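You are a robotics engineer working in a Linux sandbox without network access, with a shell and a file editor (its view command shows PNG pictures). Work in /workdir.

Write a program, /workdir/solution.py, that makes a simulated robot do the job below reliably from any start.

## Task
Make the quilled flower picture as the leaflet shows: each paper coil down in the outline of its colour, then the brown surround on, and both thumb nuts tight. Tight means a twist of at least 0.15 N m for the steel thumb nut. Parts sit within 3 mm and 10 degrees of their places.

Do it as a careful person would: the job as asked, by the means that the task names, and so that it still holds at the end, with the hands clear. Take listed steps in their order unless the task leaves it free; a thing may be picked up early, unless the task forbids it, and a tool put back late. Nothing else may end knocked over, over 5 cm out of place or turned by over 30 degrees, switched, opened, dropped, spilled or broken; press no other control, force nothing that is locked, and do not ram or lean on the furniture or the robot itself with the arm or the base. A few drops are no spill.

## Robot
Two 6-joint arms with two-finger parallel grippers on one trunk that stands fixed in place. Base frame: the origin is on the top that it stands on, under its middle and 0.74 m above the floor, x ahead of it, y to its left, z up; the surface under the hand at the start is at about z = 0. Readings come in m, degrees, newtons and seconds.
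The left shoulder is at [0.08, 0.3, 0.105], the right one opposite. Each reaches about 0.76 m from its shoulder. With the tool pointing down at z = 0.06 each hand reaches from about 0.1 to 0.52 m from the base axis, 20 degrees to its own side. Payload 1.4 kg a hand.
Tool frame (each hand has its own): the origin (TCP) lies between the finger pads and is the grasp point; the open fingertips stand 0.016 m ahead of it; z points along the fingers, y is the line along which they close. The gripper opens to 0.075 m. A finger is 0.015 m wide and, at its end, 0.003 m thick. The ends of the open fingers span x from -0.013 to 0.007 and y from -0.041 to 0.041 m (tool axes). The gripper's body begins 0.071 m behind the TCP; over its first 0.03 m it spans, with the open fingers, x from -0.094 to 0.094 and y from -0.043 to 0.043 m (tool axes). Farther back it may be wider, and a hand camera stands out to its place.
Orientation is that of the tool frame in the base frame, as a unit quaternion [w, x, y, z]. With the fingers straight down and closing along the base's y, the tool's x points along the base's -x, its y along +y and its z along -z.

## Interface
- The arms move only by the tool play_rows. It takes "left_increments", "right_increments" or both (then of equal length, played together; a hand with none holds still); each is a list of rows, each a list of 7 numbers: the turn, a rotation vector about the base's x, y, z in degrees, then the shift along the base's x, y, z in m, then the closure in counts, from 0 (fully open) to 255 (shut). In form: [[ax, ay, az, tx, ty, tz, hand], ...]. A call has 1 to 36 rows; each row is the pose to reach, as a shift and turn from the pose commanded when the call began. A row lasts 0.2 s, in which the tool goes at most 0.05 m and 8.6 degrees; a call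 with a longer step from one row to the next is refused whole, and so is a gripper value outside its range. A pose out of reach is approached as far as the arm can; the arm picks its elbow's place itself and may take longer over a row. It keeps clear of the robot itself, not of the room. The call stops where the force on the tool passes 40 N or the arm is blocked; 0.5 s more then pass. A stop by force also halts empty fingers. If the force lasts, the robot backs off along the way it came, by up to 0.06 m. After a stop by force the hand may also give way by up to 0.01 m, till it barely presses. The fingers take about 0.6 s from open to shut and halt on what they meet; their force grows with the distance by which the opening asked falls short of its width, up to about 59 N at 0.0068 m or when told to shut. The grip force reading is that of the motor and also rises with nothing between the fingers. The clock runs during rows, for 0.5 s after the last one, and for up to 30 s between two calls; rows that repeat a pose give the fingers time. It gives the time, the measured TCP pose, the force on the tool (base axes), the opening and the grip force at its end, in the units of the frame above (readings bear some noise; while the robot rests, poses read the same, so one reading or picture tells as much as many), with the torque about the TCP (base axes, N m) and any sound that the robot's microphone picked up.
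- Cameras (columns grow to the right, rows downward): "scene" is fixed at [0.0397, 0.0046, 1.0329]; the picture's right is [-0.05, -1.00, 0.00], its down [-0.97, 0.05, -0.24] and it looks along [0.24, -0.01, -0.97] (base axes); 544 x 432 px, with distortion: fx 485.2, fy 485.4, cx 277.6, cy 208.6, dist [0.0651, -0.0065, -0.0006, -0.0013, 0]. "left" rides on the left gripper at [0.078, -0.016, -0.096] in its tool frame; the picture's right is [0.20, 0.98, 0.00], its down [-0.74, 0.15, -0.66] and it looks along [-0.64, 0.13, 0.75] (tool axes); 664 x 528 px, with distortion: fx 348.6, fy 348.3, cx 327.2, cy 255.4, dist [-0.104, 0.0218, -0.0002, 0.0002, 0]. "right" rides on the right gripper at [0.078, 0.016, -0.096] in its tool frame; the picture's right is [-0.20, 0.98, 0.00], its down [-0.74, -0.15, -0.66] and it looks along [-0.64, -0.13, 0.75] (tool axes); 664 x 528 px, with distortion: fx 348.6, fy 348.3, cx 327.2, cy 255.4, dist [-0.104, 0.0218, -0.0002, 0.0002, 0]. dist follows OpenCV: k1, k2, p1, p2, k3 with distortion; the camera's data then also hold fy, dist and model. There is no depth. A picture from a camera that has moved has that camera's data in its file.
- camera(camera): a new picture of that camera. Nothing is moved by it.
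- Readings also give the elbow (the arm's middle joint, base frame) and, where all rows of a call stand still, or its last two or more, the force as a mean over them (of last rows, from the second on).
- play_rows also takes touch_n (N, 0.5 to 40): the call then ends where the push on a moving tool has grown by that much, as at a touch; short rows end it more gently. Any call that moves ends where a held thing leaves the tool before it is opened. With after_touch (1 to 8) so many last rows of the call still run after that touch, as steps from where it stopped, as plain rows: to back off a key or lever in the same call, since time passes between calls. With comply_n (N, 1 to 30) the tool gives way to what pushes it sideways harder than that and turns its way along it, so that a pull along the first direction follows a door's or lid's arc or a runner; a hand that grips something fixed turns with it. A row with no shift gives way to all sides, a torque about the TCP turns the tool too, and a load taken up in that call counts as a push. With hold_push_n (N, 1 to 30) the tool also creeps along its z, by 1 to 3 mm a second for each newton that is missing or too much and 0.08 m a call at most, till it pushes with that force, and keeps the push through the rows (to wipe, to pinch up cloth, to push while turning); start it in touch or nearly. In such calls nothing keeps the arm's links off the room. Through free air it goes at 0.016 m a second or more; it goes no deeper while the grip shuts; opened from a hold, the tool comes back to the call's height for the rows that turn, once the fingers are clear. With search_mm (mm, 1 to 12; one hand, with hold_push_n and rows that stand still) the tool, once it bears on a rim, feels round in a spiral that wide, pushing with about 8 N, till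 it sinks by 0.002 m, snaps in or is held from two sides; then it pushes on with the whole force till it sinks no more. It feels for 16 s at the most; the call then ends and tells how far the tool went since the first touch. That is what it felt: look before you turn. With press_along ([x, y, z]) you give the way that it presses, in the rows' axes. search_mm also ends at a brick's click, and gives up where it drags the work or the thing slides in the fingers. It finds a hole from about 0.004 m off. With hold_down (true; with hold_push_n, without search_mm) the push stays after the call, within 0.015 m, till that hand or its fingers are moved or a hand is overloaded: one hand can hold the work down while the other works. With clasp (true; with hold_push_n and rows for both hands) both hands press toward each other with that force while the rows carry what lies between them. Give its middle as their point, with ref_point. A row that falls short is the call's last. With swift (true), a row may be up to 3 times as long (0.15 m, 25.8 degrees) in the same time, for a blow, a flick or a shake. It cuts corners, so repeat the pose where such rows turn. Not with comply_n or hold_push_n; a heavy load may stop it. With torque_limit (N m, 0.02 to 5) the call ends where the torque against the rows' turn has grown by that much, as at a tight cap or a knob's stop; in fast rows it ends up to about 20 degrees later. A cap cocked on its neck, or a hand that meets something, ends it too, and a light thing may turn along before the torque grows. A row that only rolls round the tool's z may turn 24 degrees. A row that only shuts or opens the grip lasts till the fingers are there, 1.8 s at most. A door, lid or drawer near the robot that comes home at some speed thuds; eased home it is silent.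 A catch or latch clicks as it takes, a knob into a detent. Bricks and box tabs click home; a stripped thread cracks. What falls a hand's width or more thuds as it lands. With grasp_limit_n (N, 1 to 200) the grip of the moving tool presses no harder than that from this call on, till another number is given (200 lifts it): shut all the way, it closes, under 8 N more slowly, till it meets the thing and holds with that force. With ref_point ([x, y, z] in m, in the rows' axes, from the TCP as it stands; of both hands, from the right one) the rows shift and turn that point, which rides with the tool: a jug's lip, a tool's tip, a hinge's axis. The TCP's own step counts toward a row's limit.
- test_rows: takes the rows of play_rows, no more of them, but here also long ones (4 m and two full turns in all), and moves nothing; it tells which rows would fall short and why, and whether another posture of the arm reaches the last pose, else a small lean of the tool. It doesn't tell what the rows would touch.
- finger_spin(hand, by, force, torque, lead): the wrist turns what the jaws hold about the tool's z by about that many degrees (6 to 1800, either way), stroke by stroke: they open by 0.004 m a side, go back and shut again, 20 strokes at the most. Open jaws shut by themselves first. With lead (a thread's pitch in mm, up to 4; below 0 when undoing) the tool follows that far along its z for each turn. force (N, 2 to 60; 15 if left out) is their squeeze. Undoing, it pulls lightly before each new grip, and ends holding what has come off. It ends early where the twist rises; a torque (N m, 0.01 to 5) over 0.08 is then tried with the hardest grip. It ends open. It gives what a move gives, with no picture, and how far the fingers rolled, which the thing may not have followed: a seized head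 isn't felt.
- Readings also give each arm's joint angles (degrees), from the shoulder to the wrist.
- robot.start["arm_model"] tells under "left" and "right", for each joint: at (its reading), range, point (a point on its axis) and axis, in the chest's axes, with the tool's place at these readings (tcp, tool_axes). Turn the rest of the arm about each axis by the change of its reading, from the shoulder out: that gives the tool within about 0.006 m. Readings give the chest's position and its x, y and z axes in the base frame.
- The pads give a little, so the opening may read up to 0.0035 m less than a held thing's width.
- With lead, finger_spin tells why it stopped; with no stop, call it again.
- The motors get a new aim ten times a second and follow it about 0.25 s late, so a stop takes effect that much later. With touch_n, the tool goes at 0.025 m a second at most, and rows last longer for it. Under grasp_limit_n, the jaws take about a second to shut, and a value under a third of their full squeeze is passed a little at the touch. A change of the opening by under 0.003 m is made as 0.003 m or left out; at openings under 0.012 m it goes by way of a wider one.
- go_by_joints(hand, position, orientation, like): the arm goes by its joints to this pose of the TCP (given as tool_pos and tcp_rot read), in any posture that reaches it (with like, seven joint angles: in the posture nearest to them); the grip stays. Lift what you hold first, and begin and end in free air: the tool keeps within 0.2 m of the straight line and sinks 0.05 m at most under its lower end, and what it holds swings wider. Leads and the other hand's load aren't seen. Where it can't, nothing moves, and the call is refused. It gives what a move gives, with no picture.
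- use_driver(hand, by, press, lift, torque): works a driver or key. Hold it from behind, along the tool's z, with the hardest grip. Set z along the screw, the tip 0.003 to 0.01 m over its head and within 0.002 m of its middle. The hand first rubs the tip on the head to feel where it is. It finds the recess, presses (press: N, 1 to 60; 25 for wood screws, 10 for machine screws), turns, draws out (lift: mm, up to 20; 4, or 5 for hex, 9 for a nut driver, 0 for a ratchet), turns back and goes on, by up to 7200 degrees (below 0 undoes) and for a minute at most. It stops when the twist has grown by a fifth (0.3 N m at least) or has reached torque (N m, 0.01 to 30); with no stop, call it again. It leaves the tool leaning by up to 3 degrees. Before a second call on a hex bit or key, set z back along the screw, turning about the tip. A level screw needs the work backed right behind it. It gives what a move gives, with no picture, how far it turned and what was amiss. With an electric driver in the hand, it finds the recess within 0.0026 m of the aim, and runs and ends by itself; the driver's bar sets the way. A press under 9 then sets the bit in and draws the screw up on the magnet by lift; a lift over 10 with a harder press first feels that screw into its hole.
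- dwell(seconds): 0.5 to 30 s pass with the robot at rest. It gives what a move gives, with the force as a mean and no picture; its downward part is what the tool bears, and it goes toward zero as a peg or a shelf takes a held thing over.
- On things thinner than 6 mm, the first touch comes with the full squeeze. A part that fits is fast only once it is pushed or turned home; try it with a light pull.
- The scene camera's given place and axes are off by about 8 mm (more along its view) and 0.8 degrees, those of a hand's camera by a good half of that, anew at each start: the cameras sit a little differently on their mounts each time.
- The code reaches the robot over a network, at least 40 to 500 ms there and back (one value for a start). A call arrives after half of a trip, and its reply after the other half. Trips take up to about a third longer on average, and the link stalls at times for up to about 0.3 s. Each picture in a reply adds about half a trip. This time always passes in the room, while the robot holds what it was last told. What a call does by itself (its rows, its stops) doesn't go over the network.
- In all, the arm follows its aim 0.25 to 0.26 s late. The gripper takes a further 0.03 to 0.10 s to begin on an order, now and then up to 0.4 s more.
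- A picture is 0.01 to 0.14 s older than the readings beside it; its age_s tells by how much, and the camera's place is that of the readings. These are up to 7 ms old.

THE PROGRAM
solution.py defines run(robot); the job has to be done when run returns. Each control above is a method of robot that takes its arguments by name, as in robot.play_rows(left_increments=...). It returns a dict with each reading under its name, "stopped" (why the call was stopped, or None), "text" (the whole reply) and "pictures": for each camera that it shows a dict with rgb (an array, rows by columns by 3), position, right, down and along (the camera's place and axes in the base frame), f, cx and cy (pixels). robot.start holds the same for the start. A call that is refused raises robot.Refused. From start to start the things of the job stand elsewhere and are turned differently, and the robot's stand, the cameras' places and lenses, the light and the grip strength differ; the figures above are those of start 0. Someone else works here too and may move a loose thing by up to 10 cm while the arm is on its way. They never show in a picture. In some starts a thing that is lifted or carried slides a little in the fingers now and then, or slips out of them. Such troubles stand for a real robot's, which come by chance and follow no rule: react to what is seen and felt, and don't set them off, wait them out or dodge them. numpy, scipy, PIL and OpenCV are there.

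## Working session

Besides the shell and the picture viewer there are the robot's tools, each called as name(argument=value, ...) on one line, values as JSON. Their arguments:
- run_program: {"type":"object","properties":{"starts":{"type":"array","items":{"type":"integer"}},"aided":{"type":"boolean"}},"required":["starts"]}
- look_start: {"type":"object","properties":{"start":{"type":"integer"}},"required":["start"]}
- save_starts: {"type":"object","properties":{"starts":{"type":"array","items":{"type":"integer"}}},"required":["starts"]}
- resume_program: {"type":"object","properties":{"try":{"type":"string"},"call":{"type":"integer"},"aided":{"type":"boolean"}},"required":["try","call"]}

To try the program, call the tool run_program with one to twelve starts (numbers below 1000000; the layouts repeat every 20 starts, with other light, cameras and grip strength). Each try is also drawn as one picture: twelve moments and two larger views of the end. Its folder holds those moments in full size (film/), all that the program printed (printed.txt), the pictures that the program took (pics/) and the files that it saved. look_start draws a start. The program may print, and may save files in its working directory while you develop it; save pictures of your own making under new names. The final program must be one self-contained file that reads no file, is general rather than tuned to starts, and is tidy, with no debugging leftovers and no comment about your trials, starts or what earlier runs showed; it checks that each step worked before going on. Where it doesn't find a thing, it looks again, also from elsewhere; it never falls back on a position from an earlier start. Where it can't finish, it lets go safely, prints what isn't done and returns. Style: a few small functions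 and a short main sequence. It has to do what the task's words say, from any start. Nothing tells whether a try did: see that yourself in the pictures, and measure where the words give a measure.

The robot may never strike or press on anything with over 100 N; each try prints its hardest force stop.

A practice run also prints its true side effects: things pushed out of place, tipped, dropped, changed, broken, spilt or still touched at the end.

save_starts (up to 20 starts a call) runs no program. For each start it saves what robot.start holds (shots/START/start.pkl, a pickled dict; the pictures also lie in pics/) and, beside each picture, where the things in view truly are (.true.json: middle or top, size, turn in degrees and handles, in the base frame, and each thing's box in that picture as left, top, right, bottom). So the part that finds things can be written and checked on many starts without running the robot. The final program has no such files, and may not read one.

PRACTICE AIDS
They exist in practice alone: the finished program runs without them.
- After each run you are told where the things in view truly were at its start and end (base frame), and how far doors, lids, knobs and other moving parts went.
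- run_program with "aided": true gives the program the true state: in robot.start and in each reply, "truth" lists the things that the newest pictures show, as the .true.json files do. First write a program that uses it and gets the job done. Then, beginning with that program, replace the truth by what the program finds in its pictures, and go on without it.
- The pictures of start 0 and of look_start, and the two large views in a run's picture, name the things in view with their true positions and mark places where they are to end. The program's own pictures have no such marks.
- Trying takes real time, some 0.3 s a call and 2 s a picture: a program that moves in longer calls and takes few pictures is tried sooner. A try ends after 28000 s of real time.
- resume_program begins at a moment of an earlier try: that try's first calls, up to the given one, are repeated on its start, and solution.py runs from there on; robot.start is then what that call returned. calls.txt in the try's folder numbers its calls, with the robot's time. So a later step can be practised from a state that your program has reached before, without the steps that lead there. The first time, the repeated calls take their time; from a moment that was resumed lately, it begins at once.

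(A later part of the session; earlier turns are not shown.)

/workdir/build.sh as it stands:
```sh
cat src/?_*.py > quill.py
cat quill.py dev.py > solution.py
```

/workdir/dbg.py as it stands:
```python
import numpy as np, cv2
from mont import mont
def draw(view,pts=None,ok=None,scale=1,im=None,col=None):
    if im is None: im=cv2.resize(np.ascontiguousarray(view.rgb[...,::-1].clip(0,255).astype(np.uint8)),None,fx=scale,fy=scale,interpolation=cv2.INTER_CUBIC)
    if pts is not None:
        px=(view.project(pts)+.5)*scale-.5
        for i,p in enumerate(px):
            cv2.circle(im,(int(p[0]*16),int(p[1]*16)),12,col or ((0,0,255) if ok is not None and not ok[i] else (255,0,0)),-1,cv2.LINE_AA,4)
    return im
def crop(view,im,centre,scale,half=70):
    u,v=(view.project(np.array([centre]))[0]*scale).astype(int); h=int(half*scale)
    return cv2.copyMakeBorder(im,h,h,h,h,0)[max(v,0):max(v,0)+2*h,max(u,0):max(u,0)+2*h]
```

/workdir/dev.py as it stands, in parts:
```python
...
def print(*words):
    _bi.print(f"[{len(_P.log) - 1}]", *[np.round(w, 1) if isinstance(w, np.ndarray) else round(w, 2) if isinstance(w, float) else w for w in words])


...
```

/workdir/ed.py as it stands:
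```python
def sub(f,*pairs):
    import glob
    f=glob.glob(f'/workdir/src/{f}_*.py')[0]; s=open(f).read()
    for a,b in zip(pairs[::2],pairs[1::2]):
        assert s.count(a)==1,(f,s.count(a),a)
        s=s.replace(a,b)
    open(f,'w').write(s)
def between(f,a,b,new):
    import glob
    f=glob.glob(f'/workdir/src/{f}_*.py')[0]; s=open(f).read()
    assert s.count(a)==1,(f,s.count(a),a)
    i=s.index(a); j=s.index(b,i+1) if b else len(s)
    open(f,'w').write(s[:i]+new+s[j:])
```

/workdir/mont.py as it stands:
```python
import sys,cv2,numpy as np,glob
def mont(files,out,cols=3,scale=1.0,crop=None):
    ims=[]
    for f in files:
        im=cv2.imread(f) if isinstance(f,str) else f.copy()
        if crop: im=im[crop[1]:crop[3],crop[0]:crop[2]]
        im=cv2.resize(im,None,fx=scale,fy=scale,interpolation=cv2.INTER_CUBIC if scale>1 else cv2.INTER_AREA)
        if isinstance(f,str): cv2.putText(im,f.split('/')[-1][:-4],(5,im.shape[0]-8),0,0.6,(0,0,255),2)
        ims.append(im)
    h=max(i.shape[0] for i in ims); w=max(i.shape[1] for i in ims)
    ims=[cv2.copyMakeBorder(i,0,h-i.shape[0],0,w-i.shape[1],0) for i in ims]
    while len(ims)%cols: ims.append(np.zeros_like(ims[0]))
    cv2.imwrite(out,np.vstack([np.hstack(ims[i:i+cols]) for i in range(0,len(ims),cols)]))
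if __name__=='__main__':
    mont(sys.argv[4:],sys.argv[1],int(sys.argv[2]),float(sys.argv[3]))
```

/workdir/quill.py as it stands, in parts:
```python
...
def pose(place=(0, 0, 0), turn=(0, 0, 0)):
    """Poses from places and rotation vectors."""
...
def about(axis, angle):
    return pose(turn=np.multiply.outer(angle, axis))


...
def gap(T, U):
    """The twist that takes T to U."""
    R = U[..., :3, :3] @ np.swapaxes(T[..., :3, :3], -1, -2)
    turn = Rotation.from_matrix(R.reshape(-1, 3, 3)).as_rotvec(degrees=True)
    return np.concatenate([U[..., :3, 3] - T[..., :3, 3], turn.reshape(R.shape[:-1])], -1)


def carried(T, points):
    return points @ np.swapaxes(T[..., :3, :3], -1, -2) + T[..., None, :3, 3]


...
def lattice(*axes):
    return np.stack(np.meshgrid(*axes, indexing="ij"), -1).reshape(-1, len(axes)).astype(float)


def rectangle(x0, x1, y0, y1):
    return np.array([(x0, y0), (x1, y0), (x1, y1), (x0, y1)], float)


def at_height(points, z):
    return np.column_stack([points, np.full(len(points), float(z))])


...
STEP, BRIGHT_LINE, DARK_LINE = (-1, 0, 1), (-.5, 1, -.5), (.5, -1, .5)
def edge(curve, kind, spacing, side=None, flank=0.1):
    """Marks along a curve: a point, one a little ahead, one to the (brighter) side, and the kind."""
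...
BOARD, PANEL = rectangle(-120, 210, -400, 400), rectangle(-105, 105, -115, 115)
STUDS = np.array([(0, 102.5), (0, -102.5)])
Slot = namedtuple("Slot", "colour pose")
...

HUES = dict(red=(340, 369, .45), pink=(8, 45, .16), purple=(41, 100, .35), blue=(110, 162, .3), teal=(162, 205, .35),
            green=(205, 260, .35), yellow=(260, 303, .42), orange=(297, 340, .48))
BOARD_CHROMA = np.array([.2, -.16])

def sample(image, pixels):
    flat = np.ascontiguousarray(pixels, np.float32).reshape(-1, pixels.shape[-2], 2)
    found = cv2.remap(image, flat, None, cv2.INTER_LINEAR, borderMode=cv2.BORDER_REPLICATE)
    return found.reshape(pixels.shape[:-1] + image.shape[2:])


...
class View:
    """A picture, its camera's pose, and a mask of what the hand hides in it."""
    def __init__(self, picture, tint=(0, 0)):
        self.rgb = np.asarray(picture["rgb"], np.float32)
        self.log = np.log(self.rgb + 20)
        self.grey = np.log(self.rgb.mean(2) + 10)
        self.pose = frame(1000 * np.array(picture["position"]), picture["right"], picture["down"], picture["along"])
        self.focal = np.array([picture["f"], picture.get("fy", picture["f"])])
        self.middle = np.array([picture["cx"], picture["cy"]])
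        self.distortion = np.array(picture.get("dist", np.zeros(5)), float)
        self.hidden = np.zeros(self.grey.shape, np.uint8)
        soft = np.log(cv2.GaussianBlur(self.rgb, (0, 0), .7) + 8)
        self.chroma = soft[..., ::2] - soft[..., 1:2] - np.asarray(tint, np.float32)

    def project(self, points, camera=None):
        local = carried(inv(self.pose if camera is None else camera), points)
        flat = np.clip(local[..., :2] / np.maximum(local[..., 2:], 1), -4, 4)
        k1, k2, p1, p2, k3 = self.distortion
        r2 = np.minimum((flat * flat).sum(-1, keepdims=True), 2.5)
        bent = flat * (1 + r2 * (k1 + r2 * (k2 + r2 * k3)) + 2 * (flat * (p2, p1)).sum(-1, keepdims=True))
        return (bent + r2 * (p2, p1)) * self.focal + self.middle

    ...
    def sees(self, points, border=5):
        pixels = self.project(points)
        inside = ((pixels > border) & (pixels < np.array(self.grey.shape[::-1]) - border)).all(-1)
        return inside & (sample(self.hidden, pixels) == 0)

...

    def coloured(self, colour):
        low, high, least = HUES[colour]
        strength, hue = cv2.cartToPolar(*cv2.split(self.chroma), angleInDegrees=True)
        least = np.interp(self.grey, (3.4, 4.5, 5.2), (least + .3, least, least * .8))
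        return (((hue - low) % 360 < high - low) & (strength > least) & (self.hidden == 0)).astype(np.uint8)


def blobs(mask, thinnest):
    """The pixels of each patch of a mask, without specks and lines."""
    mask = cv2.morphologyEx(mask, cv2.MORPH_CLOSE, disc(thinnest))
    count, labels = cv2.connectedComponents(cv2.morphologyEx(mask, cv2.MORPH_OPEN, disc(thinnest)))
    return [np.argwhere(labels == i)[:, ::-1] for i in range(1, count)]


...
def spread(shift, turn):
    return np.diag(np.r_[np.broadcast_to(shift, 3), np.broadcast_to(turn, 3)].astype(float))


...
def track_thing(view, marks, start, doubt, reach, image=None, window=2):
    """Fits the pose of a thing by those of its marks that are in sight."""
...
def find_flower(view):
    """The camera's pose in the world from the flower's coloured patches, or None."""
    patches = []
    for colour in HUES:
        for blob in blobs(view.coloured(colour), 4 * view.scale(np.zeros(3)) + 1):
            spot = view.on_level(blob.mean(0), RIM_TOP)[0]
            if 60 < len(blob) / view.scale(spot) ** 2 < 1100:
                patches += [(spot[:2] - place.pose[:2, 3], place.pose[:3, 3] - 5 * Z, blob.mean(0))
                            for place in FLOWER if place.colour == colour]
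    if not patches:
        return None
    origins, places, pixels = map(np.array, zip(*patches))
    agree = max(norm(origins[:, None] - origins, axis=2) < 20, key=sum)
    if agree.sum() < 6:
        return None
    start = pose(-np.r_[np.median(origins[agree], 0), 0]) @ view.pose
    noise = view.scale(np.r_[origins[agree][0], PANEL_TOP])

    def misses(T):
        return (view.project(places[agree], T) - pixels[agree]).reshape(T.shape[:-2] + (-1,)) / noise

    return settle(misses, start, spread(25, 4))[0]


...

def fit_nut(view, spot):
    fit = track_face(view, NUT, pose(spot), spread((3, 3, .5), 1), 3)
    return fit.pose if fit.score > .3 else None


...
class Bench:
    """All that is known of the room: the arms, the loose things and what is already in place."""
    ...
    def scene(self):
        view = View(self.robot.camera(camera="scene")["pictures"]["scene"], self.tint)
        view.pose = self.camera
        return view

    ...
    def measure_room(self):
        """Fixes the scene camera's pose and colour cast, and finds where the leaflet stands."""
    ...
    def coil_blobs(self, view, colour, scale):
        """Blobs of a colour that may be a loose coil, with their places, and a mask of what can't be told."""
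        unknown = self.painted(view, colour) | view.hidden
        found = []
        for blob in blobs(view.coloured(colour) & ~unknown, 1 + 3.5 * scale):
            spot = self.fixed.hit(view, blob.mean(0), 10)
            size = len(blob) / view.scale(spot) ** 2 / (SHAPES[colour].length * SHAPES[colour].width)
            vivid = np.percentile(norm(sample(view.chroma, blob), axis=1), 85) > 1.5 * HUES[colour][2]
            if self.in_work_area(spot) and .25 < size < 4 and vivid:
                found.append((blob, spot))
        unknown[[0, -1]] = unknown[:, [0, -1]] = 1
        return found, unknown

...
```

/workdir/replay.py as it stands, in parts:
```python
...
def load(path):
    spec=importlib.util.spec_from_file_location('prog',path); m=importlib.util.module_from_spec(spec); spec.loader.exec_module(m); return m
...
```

View /workdir/v/b.png

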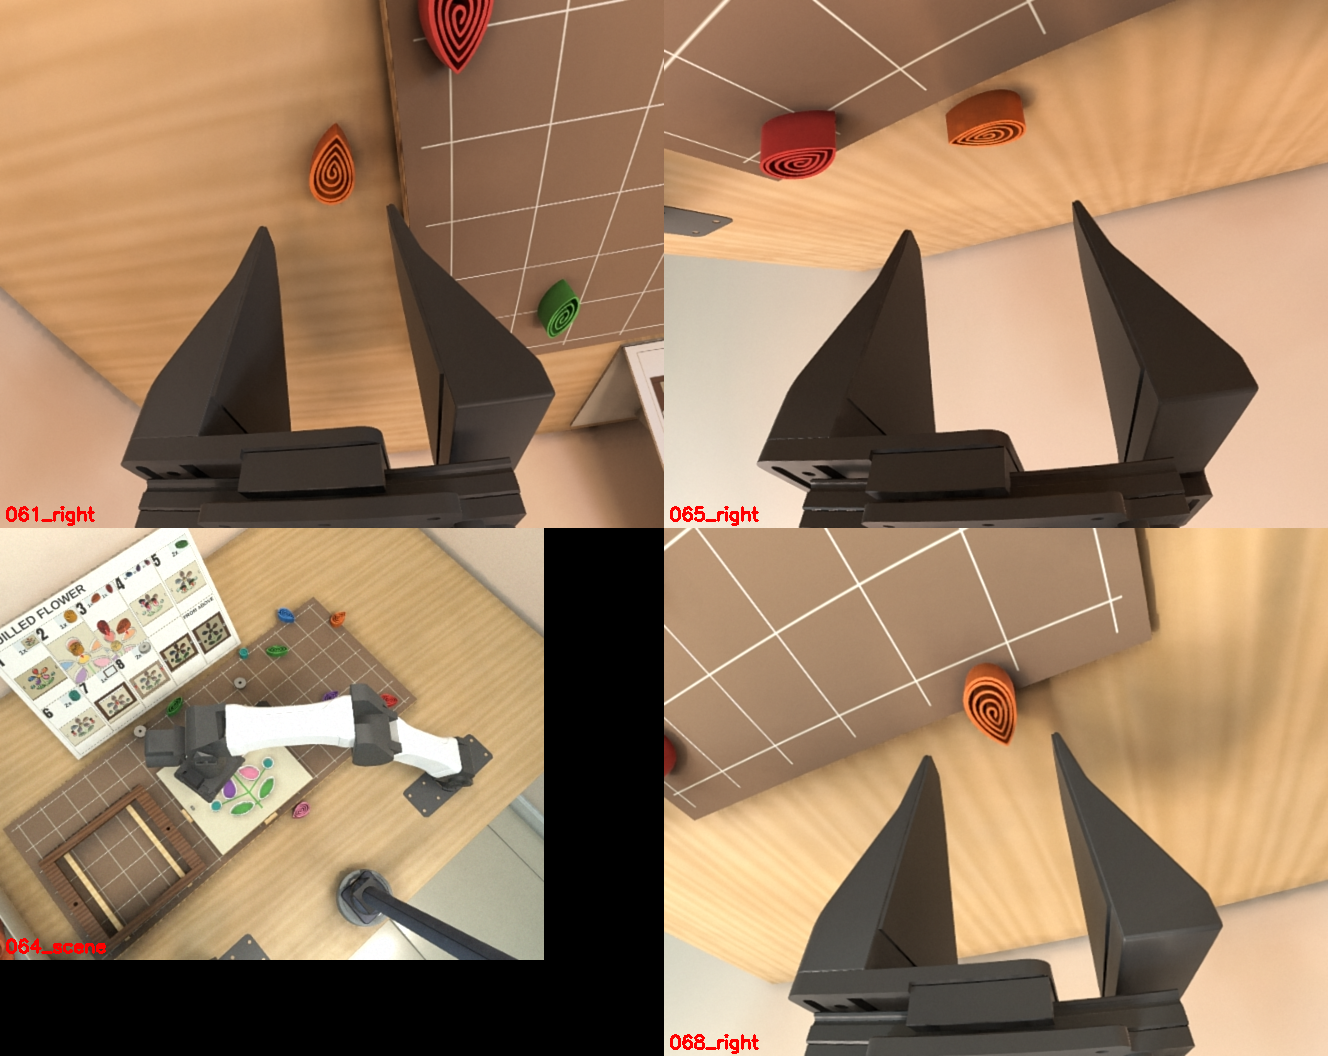

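```bash
cd /workdir && cat > t19.py <<'E'
import quill as m, json, cv2, numpy as np
from dbg import *
def V(f):
    p=json.load(open(f[:-4]+'.json')); p['rgb']=cv2.imread(f)[...,::-1]; return p
ims=[]
for f in ['runs/007_start6/pics/065_right.png','runs/007_start3/pics/068_right.png','runs/007_start3/pics/036_right.png']:
    p=V(f); v=m.View(p)
    # tint from board: darkest brown approx
    print(p.keys())
    st,hue=cv2.cartToPolar(*cv2.split(v.chroma),angleInDegrees=True)
    ims+=[draw(v),cv2.applyColorMap(np.clip(st*130,0,255).astype(np.uint8),2),cv2.applyColorMap(np.clip((hue-270)*3,0,255).astype(np.uint8),2)]
mont(ims,'v/a.png',3,.75)
E
python3 t19.py
```

```text
dict_keys(['position', 'right', 'down', 'along', 'f', 'cx', 'cy', 'fy', 'dist', 'model', 'age_s', 'rgb'])
dict_keys(['position', 'right', 'down', 'along', 'f', 'cx', 'cy', 'fy', 'dist', 'model', 'age_s', 'rgb'])
dict_keys(['position', 'right', 'down', 'along', 'f', 'cx', 'cy', 'fy', 'dist', 'model', 'age_s', 'rgb'])
```

View /workdir/v/a.png

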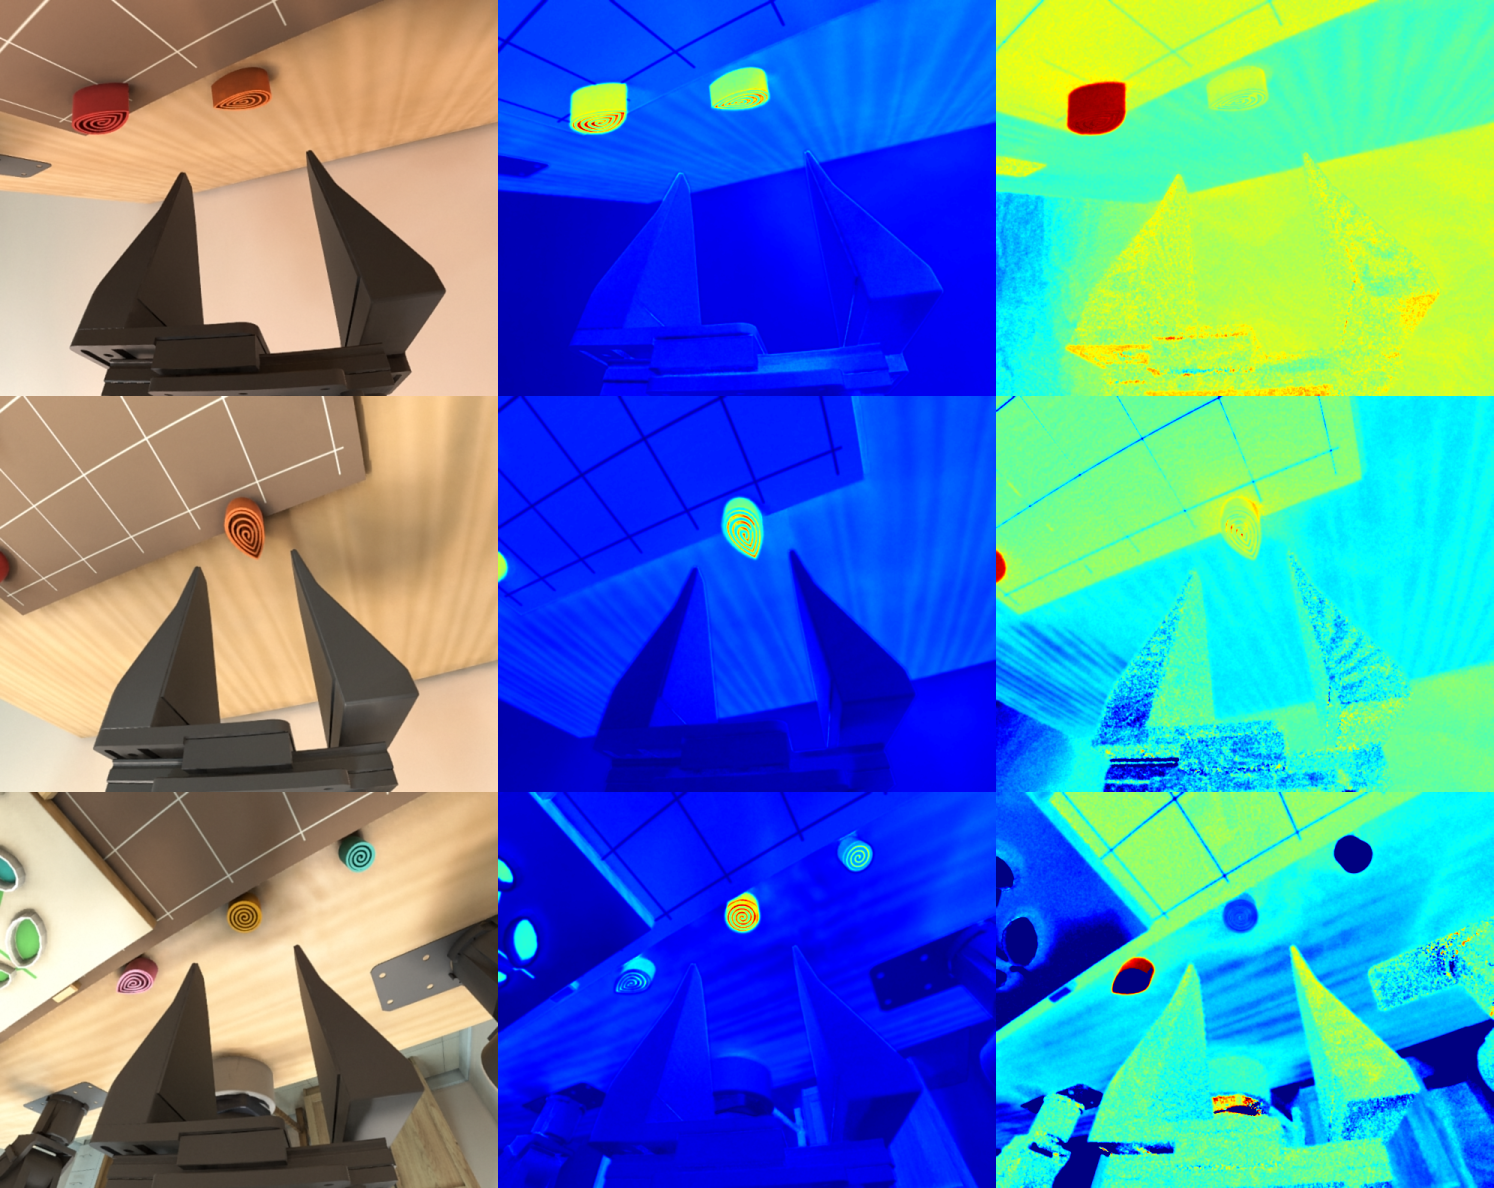

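save_starts(starts=[100,101,102,103,104,105,106,107,108,109,110,111,112,113,114,115,116,117,118,119])

```text
shots/100: start.pkl, pics/000_scene.true.json, pics/000_right.true.json, pics/000_left.true.json
shots/101: start.pkl, pics/000_scene.true.json, pics/000_right.true.json, pics/000_left.true.json
shots/102: start.pkl, pics/000_scene.true.json, pics/000_right.true.json, pics/000_left.true.json
shots/103: start.pkl, pics/000_scene.true.json, pics/000_right.true.json, pics/000_left.true.json
shots/104: start.pkl, pics/000_scene.true.json, pics/000_right.true.json, pics/000_left.true.json
shots/105: start.pkl, pics/000_scene.true.json, pics/000_right.true.json, pics/000_left.true.json
shots/106: start.pkl, pics/000_scene.true.json, pics/000_right.true.json, pics/000_left.true.json
shots/107: start.pkl, pics/000_scene.true.json, pics/000_right.true.json, pics/000_left.true.json
shots/108: start.pkl, pics/000_scene.true.json, pics/000_right.true.json, pics/000_left.true.json
shots/109: start.pkl, pics/000_scene.true.json, pics/000_right.true.json, pics/000_left.true.json
shots/110: start.pkl, pics/000_scene.true.json, pics/000_right.true.json, pics/000_left.true.json
shots/111: start.pkl, pics/000_scene.true.json, pics/000_right.true.json, pics/000_left.true.json
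shots/112: start.pkl, pics/000_scene.true.json, pics/000_right.true.json, pics/000_left.true.json
shots/113: start.pkl, pics/000_scene.true.json, pics/000_right.true.json, pics/000_left.true.json
shots/114: start.pkl, pics/000_scene.true.json, pics/000_right.true.json, pics/000_left.true.json
shots/115: start.pkl, pics/000_scene.true.json, pics/000_right.true.json, pics/000_left.true.json
shots/116: start.pkl, pics/000_scene.true.json, pics/000_right.true.json, pics/000_left.true.json
shots/117: start.pkl, pics/000_scene.true.json, pics/000_right.true.json, pics/000_left.true.json
shots/118: start.pkl, pics/000_scene.true.json, pics/000_right.true.json, pics/000_left.true.json
shots/119: start.pkl, pics/000_scene.true.json, pics/000_right.true.json, pics/000_left.true.json
```

```bash
cd /workdir && cat t17.py
```

```text
# offline planning test on the 20 layouts with the true poses
from quill import *
import quill, pickle, json, time, sys
np.set_printoptions(suppress=True,linewidth=200,precision=1)
class Rb: pass
names='yellow red orange pink purple blue green teal green teal'.split()
def truth(s):
    T=json.load(open(f'shots/{s}/pics/000_scene.true.json'))['things']
    return T
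for s in map(int,sys.argv[1:]):
    st=pickle.load(open(f'shots/{s}/start.pkl','rb')); r=Rb(); r.start=st; r.camera=lambda camera: st
    b=Bench(r); T=truth(s); pc=np.array([t for t in T if t['name']=='picture panel'][0]['centre'])*1000; pc[2]=0
    for a in b.arms: a.parked=True
    b.measure_room(); t=time.time(); b.survey(b.scene()); ts=time.time()-t
    m=b.fixed.map[int((250+600)/2)]; ys=np.flatnonzero((m>30)&(m<100))*2-950
    print(s,pc[:2],'leaflet',ys.min(),ys.max(),'seen',len(b.things),round(ts,1),end=' ')
    things=[]
    for n,t in list(zip(names,T))+[('steel',t) for t in T if 'nut' in t['name']]:
        c=np.array(t['centre'])*1000-pc; P=pose(c,t['yaw']*Z)@about(X,t['tilt'])
        if t['tilt']==90: P=P@about(Z,2*SHAPES[n].belly)
        e=[norm((x.pose-P)[:2,3]) for x in b.things if x.colour==n]
        if not e or min(e)>4: print('MISS',n,np.round(e),end=' ')
        things.append(Thing(n,P)); things[-1].rough=False
    b.things=things; b.surround=pose((0,265,30)); out=[]; t=time.time(); n=0
    b.base=pose(-pc); b.arms=[Arm(r,x,b.base) for x in('left','right')]; b.map_fixtures(ys.min(),ys.max())
    for a in b.arms: a.parked=True
    for colour,goal in [(p.colour,p.pose) for p in FLOWER]+[('steel',pose((0,y,47))) for y in(102.5,-102.5)]:
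        th=[x for x in b.things if x.colour==colour][0]; txt=colour[:3]+':'
        if colour=='steel': b.surround=pose((0,0,34)); b.fixed.map[b.fixed.map==52]=40
        for k in range(6):
            try: mv=plan(b,th,goal[None]); n+=1
            except Setback as e: txt+='FAIL'; break
            tilt=180-slant(mv.tool); txt+=(mv.arm.side[0].upper() if mv.final else mv.arm.side[0])+('%d'%round(tilt) if tilt>3 else '')
            th.pose=mv.release
            if mv.final: break
            sl=slant(th.pose); tgt=90*round(sl/90); ax=unit(np.cross(Z,th.pose[:3,2]))
            lv=th.corners[:,2].min()-.5; th.pose=resting(th.shape,nudge(th.pose,np.r_[0,0,0,ax*(tgt-sl)]),lv)
        b.things.remove(th); b.placed.append(th); out.append(txt)
    print('\n    ',' '.join(out),'|',n,round(time.time()-t,1))
```

```bash
cd /workdir && cat > t20.py <<'E'
from quill import *
import pickle, json, sys
np.set_printoptions(suppress=True,linewidth=200,precision=2)
class Rb: pass
names='yellow red orange pink purple blue green teal green teal'.split()
stats={n:[] for n in names}; wood=[]; sur=[]
for s in list(range(20))+list(range(100,120)):
    st=pickle.load(open(f'shots/{s}/start.pkl','rb')); r=Rb(); r.start=st; r.camera=lambda camera: st
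    b=Bench(r); T=json.load(open(f'shots/{s}/pics/000_scene.true.json'))['things']; pc=np.array([t for t in T if t['name']=='picture panel'][0]['centre'])*1000; pc[2]=0
    for a in b.arms: a.parked=True
    b.measure_room(); v=b.scene()
    S,H=cv2.cartToPolar(*cv2.split(v.chroma),angleInDegrees=True)
    for n,t in zip(names,T):
        c=np.array(t['centre'])*1000-pc
        pts=c+at_height(lattice((-4,0,4),(-4,0,4)),3)
        px=v.project(pts); ch=np.median(sample(v.chroma,px),0); g=np.median(sample(v.grey,px))
        stats[n].append((s,norm(ch),np.degrees(np.arctan2(ch[1],ch[0]))%360,g))
    pts=at_height(np.vstack([lattice(np.arange(-200,-125,6),np.arange(-200,200,6)),lattice(np.arange(-100,300,6),np.arange(-520,-410,6))]),0)
    pts=pts[v.sees(pts)]; px=v.project(pts); w=sample(S,px)[sample(v.grey,px)>4]
    pts=carried(pose((0,265,36)),at_height(lattice(np.arange(-100,100,2),np.arange(-112,-92,2)),0)); u=sample(S,v.project(pts))
    wood.append((s,*np.percentile(w,(50,90,98)),*np.percentile(u,(50,90,98)),*b.tint))
for n in stats:
    a=np.array(stats[n]); a=a[a[:,1]>.3]
    print(n,len(a),'strength',np.percentile(a[:,1],(0,5,20,50,100)),'hue',np.percentile(a[:,2],(0,5,50,95,100)),'grey',np.percentile(a[:,3],(0,50,100)))
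w=np.array(wood); print(np.percentile(w,(0,50,90,100),axis=0))
E
python3 t20.py
```

```text
yellow 40 strength [0.98 1.09 1.16 1.26 1.48] hue [284.51 284.91 287.15 289.39 290.65] grey [4.72 4.86 5.05]
red 40 strength [0.9  0.96 1.01 1.06 1.15] hue [354.66 354.93 356.1  357.09 357.28] grey [3.96 4.48 4.99]
orange 39 strength [0.43 0.68 0.9  0.97 1.11] hue [314.94 315.59 319.23 324.17 333.13] grey [4.17 4.61 4.94]
pink 40 strength [0.49 0.53 0.6  0.62 0.67] hue [17.46 17.82 20.4  22.45 24.  ] grey [4.75 4.91 5.33]
purple 36 strength [0.7  0.72 0.74 0.76 0.82] hue [53.78 53.91 55.15 56.79 56.95] grey [4.14 4.54 4.68]
blue 38 strength [0.47 0.54 0.63 0.67 0.73] hue [133.01 136.   139.58 141.43 141.95] grey [4.03 4.52 4.93]
green 75 strength [0.65 0.71 0.78 0.85 0.93] hue [228.19 229.88 231.52 235.32 237.41] grey [3.82 4.33 4.58]
teal 80 strength [0.55 0.66 0.73 0.78 0.9 ] hue [180.57 181.57 183.37 184.88 185.18] grey [4.29 4.68 5.15]
[[  0.     0.28   0.34   0.37   0.06   0.09   0.3   -0.21  -0.12]
 [ 59.5    0.32   0.37   0.4    0.39   0.44   0.45  -0.03  -0.04]
 [115.1    0.33   0.38   0.51   0.41   0.46   0.47   0.03   0.02]
 [119.     0.35   0.4    0.63   0.44   0.48   0.49   0.04   0.09]]
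```

```bash
cd /workdir && python3 - <<'E'
from ed import *
sub('b','''HUES = dict(red=(340, 369, .45), pink=(8, 45, .16), purple=(41, 100, .35), blue=(110, 162, .3), teal=(162, 205, .35),
            green=(205, 260, .35), yellow=(260, 303, .42), orange=(297, 340, .48))''','''HUES = dict(red=(340, 369, .6), pink=(8, 45, .16), purple=(41, 100, .35), blue=(110, 162, .3), teal=(162, 205, .35),
            green=(205, 260, .35), yellow=(260, 303, .68), orange=(300, 340, .66))''',
'''    def coloured(self, colour):
        low, high, least = HUES[colour]
''','''    def coloured(self, colour, enough=1.0):
        """A mask of a colour; HUES gives its range of hue and its least strength."""
        low, high, least = np.minimum(HUES[colour], (np.inf, np.inf, enough))
''',"blobs(view.coloured(colour), 4 *","blobs(view.coloured(colour, .45), 4 *")
sub('e',"> 1.5 * HUES","> 1.3 * HUES")
E
sh build.sh; python3 t17.py $(seq 0 19) $(seq 100 119) | grep -v "^   " | cut -c1-150; python3 mont.py v/b.png 3 .8 shots/{0,3,7,101,105,112}/pics/000_left.png
```

```text
0 [335.  85.] leaflet -196 248 seen 12 0.4 
1 [335. 135.] leaflet -306 138 seen 11 0.3 MISS blue [] MISS steel [110. 265.] 
2 [285.  85.] leaflet -208 236 seen 12 0.3 
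3 [335.  35.] leaflet -218 226 seen 12 0.4 MISS orange [6.] 
4 [335.  35.] leaflet -222 222 seen 11 0.3 MISS green [200.] 
5 [335.  35.] leaflet -188 256 seen 12 0.3 MISS purple [6.] MISS green [145.  10.] 
6 [335.  35.] leaflet -210 234 seen 12 0.3 
7 [335. 185.] leaflet -224 220 seen 12 0.3 
8 [335.  85.] leaflet -216 228 seen 12 0.3 
9 [285.  85.] leaflet -218 226 seen 12 0.3 
10 [335.  35.] leaflet -196 248 seen 12 0.3 MISS blue [6.] 
11 [335.  85.] leaflet -258 186 seen 12 0.2 
12 [335.  35.] leaflet -236 208 seen 12 0.3 
13 [335. 135.] leaflet -240 204 seen 12 0.3 
14 [335. 135.] leaflet -236 208 seen 12 0.3 MISS teal [305.  10.] 
15 [335. 135.] leaflet -240 204 seen 12 0.3 MISS steel [242. 257.] 
16 [335.  35.] leaflet -286 158 seen 12 0.3 
17 [335.  35.] leaflet -242 202 seen 12 0.2 
18 [335. 135.] leaflet -230 214 seen 12 0.3 
19 [335. -15.] leaflet -222 222 seen 10 0.2 MISS purple [] MISS green [473.] 
100 [335.  85.] leaflet -198 246 seen 12 0.3 
101 [335. 135.] leaflet -306 138 seen 12 0.3 MISS blue [5.] 
102 [285.  85.] leaflet -206 238 seen 11 0.3 MISS blue [] 
103 [335.  35.] leaflet -218 226 seen 12 0.3 MISS orange [5.] 
104 [335.  35.] leaflet -222 222 seen 12 0.3 MISS green [199.   8.] 
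105 [335.  35.] leaflet -188 256 seen 11 0.2 MISS purple [] MISS green [146.  11.] 
106 [335.  35.] leaflet -210 234 seen 12 0.3 
107 [335. 185.] leaflet -224 220 seen 12 0.3 
108 [335.  85.] leaflet -216 228 seen 12 0.3 
109 [285.  85.] leaflet -220 224 seen 12 0.3 
110 [335.  35.] leaflet -196 248 seen 12 0.2 
111 [335.  85.] leaflet -258 186 seen 12 0.3 
112 [335.  35.] leaflet -238 206 seen 12 0.3 
113 [335. 135.] leaflet -242 202 seen 11 0.3 MISS orange [] 
114 [335. 135.] leaflet -234 210 seen 12 0.3 MISS teal [305.  11.] 
115 [335. 135.] leaflet -248 196 seen 12 0.3 MISS steel [242. 306.] 
116 [335.  35.] leaflet -284 160 seen 12 0.3 MISS blue [4.] 
117 [335.  35.] leaflet -240 204 seen 11 0.2 MISS orange [] 
118 [335. 135.] leaflet -230 214 seen 12 0.3 
119 [335. -15.] leaflet -222 222 seen 10 0.3 MISS purple [] MISS green [473.] 
```

View /workdir/v/b.png

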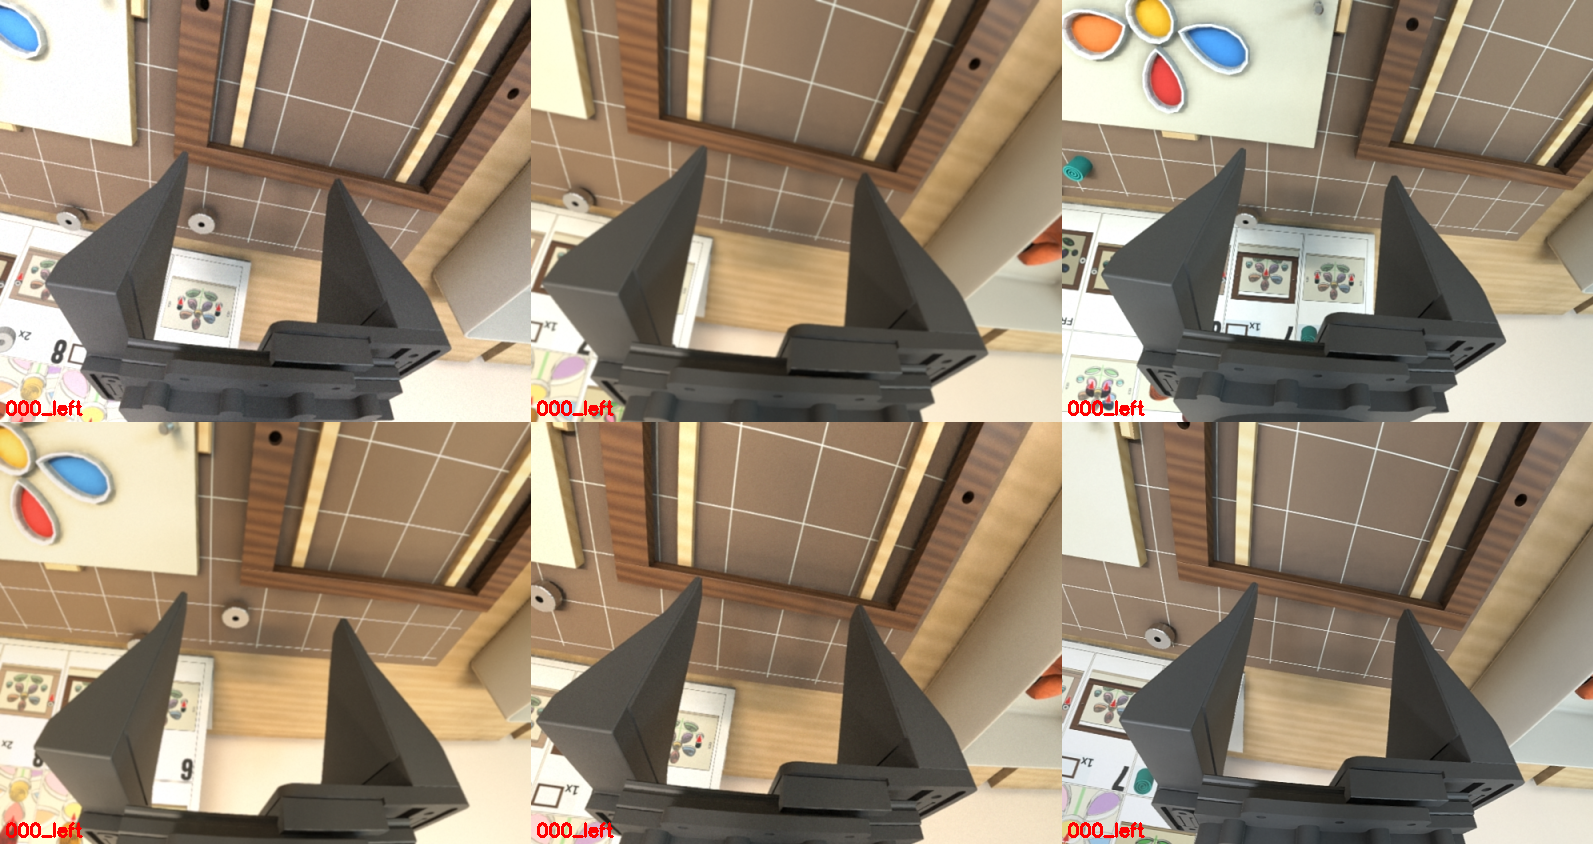

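```bash
cd /workdir && cat > t21.py <<'E'
from quill import *
import pickle
from dbg import *
ims=[]
def G(x,lo,hi): return cv2.cvtColor(np.clip((x-lo)/(hi-lo)*255,0,255).astype(np.uint8),8)
for s,c in (0,'left'),(3,'left'),(112,'left'),(3,'scene'):
    st=pickle.load(open(f'shots/{s}/start.pkl','rb')); v=View(st['pictures'][c])
    ims+=[G(v.chroma[...,0],0,.5),G(v.chroma[...,0]-v.chroma[...,1],0,.9),G(3*v.chroma[...,0]-v.grey,-5.5,-2.5)]
mont([i[:340] for i in ims],'v/a.png',3,.85)
E
python3 t21.py
```

```text
(no output)
```

View /workdir/v/a.png

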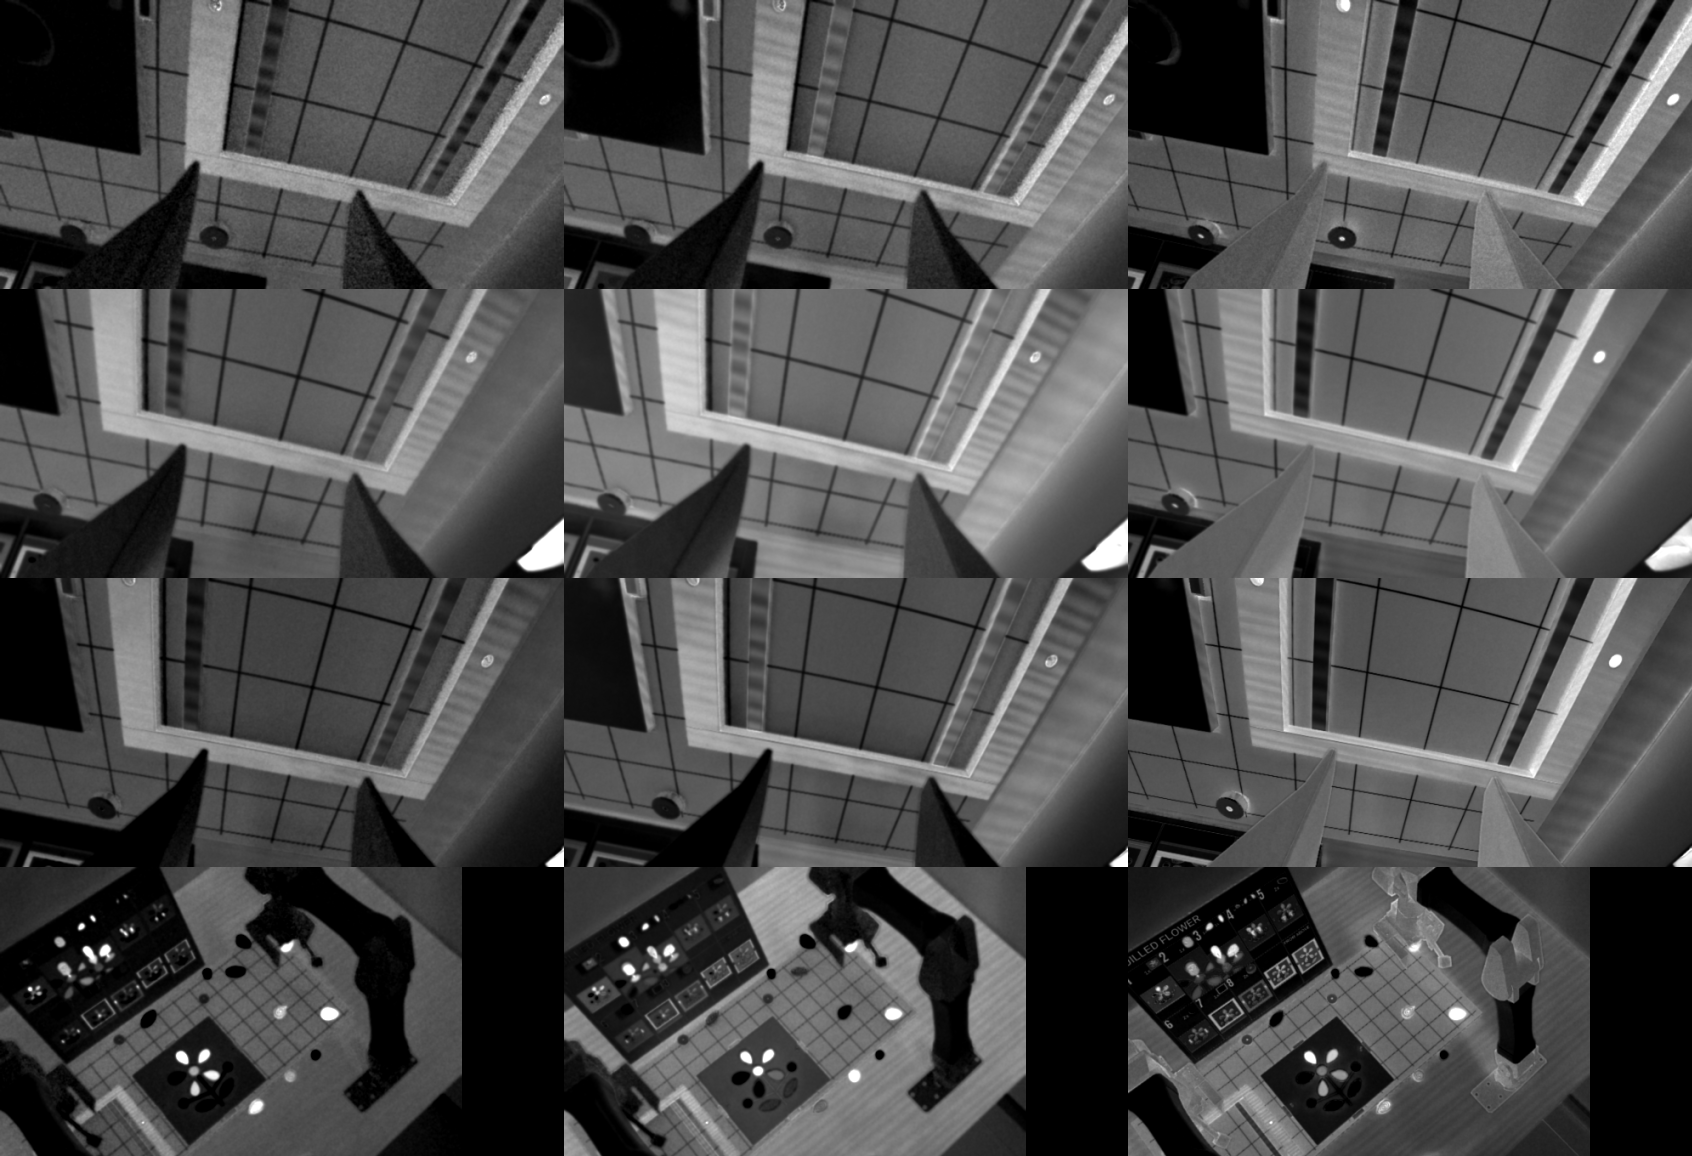

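```bash
cd /workdir && python3 - <<'E'
from ed import *
sub('d','''def fit_nut(view, spot):''','''def fit_nut(view, spot):''')
s=open('src/d_things.py').read().rstrip('\n')
s+='''


def track_surround(view, start, doubt, reach):
    """Fits the surround's silhouette, which is redder than all that lies round it."""
    eye, marks = (inv(start) @ view.pose)[:2, 3], []
    for polygon in PANEL, WINDOW[::-1]:
        for a, b in zip(polygon, np.roll(polygon, -1, 0)):
            wall_shows = np.linalg.det([b - a, eye - a]) < 0
            marks.append(edge(at_height([a, b], -6 if wall_shows else 6), STEP, 3, flank=.5))
    redness = view.rgb[..., 0] + 8 - np.exp(SURROUND_REDNESS + view.tint[0]) * (view.rgb[..., 1] + 8)
    return track_thing(view, np.vstack(marks), start, doubt, reach, cv2.GaussianBlur(redness, (0, 0), 1) / 50, 3)


def find_surround(view):
    """The surround's pose from a picture of the whole bench, or None."""
    cells = at_height(lattice(np.arange(-320, 320, 4), np.arange(-560, 560, 4)), 33).reshape(160, -1, 3)
    redness = sample(view.chroma, view.project(cells))[..., 0] - SURROUND_REDNESS
    redness = np.where(redness < .25, redness.clip(-.06, .06), -.06).astype(np.float32)
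    yaws, matches = np.arange(-90, 90, 3), []
    for turn in about(Z, yaws):
        local = np.abs(at_height(lattice(*[np.arange(-172, 173, 4)] * 2), 0) @ turn[:3, :2]).reshape(87, 87, 2)
        wood, band = ((local < PANEL[2] + wide).all(2) & (local > WINDOW[2] - wide).any(2) for wide in (0, 12))
        matches.append(cv2.filter2D(redness, -1, wood / wood.sum() - (band & ~wood) / (band & ~wood).sum()))
    k, i, j = np.unravel_index(np.argmax(matches), np.shape(matches))
    fit = track_surround(view, pose(cells[i, j], yaws[k] * Z), spread((4, 4, 3), (1, 1, 2)), 5)
    return fit.pose if matches[k][i, j] > .03 and fit.found.mean() > .3 else None
'''
open('src/d_things.py','w').write(s)
sub('a',"STUDS = np","WINDOW = rectangle(-89, 89, -90, 90)\nSTUDS = np")
sub('b',"BOARD_CHROMA = np.array([.2, -.16])","BOARD_CHROMA, SURROUND_REDNESS = np.array([.2, -.16]), .27",
"        self.chroma = soft[..., ::2] - soft[..., 1:2] - np.asarray(tint, np.float32)","        self.tint = np.asarray(tint, np.float32)\n        self.chroma = soft[..., ::2] - soft[..., 1:2] - self.tint")
E
sh build.sh; cat > t22.py <<'E'
from quill import *
import quill, pickle, json, sys, time
from dbg import *
np.set_printoptions(suppress=True,linewidth=200,precision=2)
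class Rb: pass
for s in list(range(20))+list(range(100,120)):
    st=pickle.load(open(f'shots/{s}/start.pkl','rb')); r=Rb(); r.start=st; r.camera=lambda camera: st
    b=Bench(r); T=json.load(open(f'shots/{s}/pics/000_scene.true.json'))['things']; pc=np.array([t for t in T if t['name']=='picture panel'][0]['centre'])*1000; pc[2]=0
    for a in b.arms: a.parked=True
    b.measure_room(); v=b.scene(); t=time.time(); P=find_surround(v)
    print(s, None if P is None else gap(pose((0,265,30)),P), round(time.time()-t,2))
E
python3 t22.py
```

```text
0 [0.12 0.09 3.05 2.28 1.73 0.55] 0.17
1 [ 0.95 -1.94  5.55  0.67  0.89  0.51] 0.17
2 [ 0.97 12.5  -2.78 -0.79 -0.01 -0.1 ] 0.17
3 [-0.35  0.05  8.56  2.24  2.74  0.21] 0.17
4 [-1.22 -0.02  3.84  0.88  0.41  0.48] 0.17
5 [ 1.37 -0.12 -2.72 -1.05  0.98  0.2 ] 0.17
6 [ 0.55 -0.24  1.14  1.06  1.1   0.56] 0.17
7 [ 0.6  -1.9   4.09  0.59  0.65  0.51] 0.17
8 [ 0.2  -0.21  1.85  1.32  0.92  0.32] 0.17
9 [-1.08 -0.23  3.48  0.61  1.28  0.29] 0.17
10 [ 0.55 -0.33  2.41  0.67  1.76  0.33] 0.17
11 None 0.17
12 [-0.49  0.51  1.03  1.15 -0.19  0.23] 0.17
13 [1.36 0.31 1.8  0.96 2.59 0.55] 0.17
14 [ 1.71 11.25 -3.36 -0.66 -0.02 -0.18] 0.17
15 [-0.82 -0.31  2.78  1.14  0.61  0.27] 0.17
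16 [0.13 0.26 0.3  1.19 0.23 0.44] 0.17
17 [ 0.3   0.53  6.48 -0.95  2.66  0.13] 0.17
18 None 0.17
19 [ 0.79 -0.51  0.9  -2.17  1.46 -0.23] 0.17
100 [ 0.56  0.67 -1.84  0.48 -0.26  0.34] 0.17
101 [ 0.27 -0.19  0.9   0.79  0.95  0.45] 0.17
102 [ 0.54 -0.82  3.48  0.99  1.64  0.44] 0.17
103 [ 0.39 -0.03  2.48  0.44  1.83  0.24] 0.17
104 [-0.14 -0.29  4.28  1.79  1.26  0.39] 0.17
105 [ 1.02 -0.09  1.48  0.83  2.27  0.64] 0.17
106 [-0.28  0.06  2.83  0.49  1.25  0.09] 0.17
107 None 0.17
108 [-0.54 -0.28  2.18  0.62  0.57  0.24] 0.17
109 [ 0.27 -0.27  1.14  1.27  0.9   0.37] 0.17
110 [-0.32 -0.43  5.15  1.58  1.47  0.45] 0.17
111 [ 0.61 -0.38  2.28  1.37  1.91  0.56] 0.17
112 [-0.59  0.29  1.38  1.07 -0.14  0.27] 0.17
113 None 0.17
114 [-1.82 -1.34  2.66 -0.1   1.94  0.59] 0.18
115 [1.52 0.22 0.63 0.72 1.17 0.39] 0.18
116 [ 0.46  0.43  5.85 -1.33  2.34  0.17] 0.17
117 [-0.55 -0.05  1.97  0.86  0.18  0.4 ] 0.17
118 [-3.19 -2.21  9.31  2.66  1.51  0.9 ] 0.18
119 [ 0.75 -0.27  2.18 -2.3   1.93 -0.17] 0.18
```

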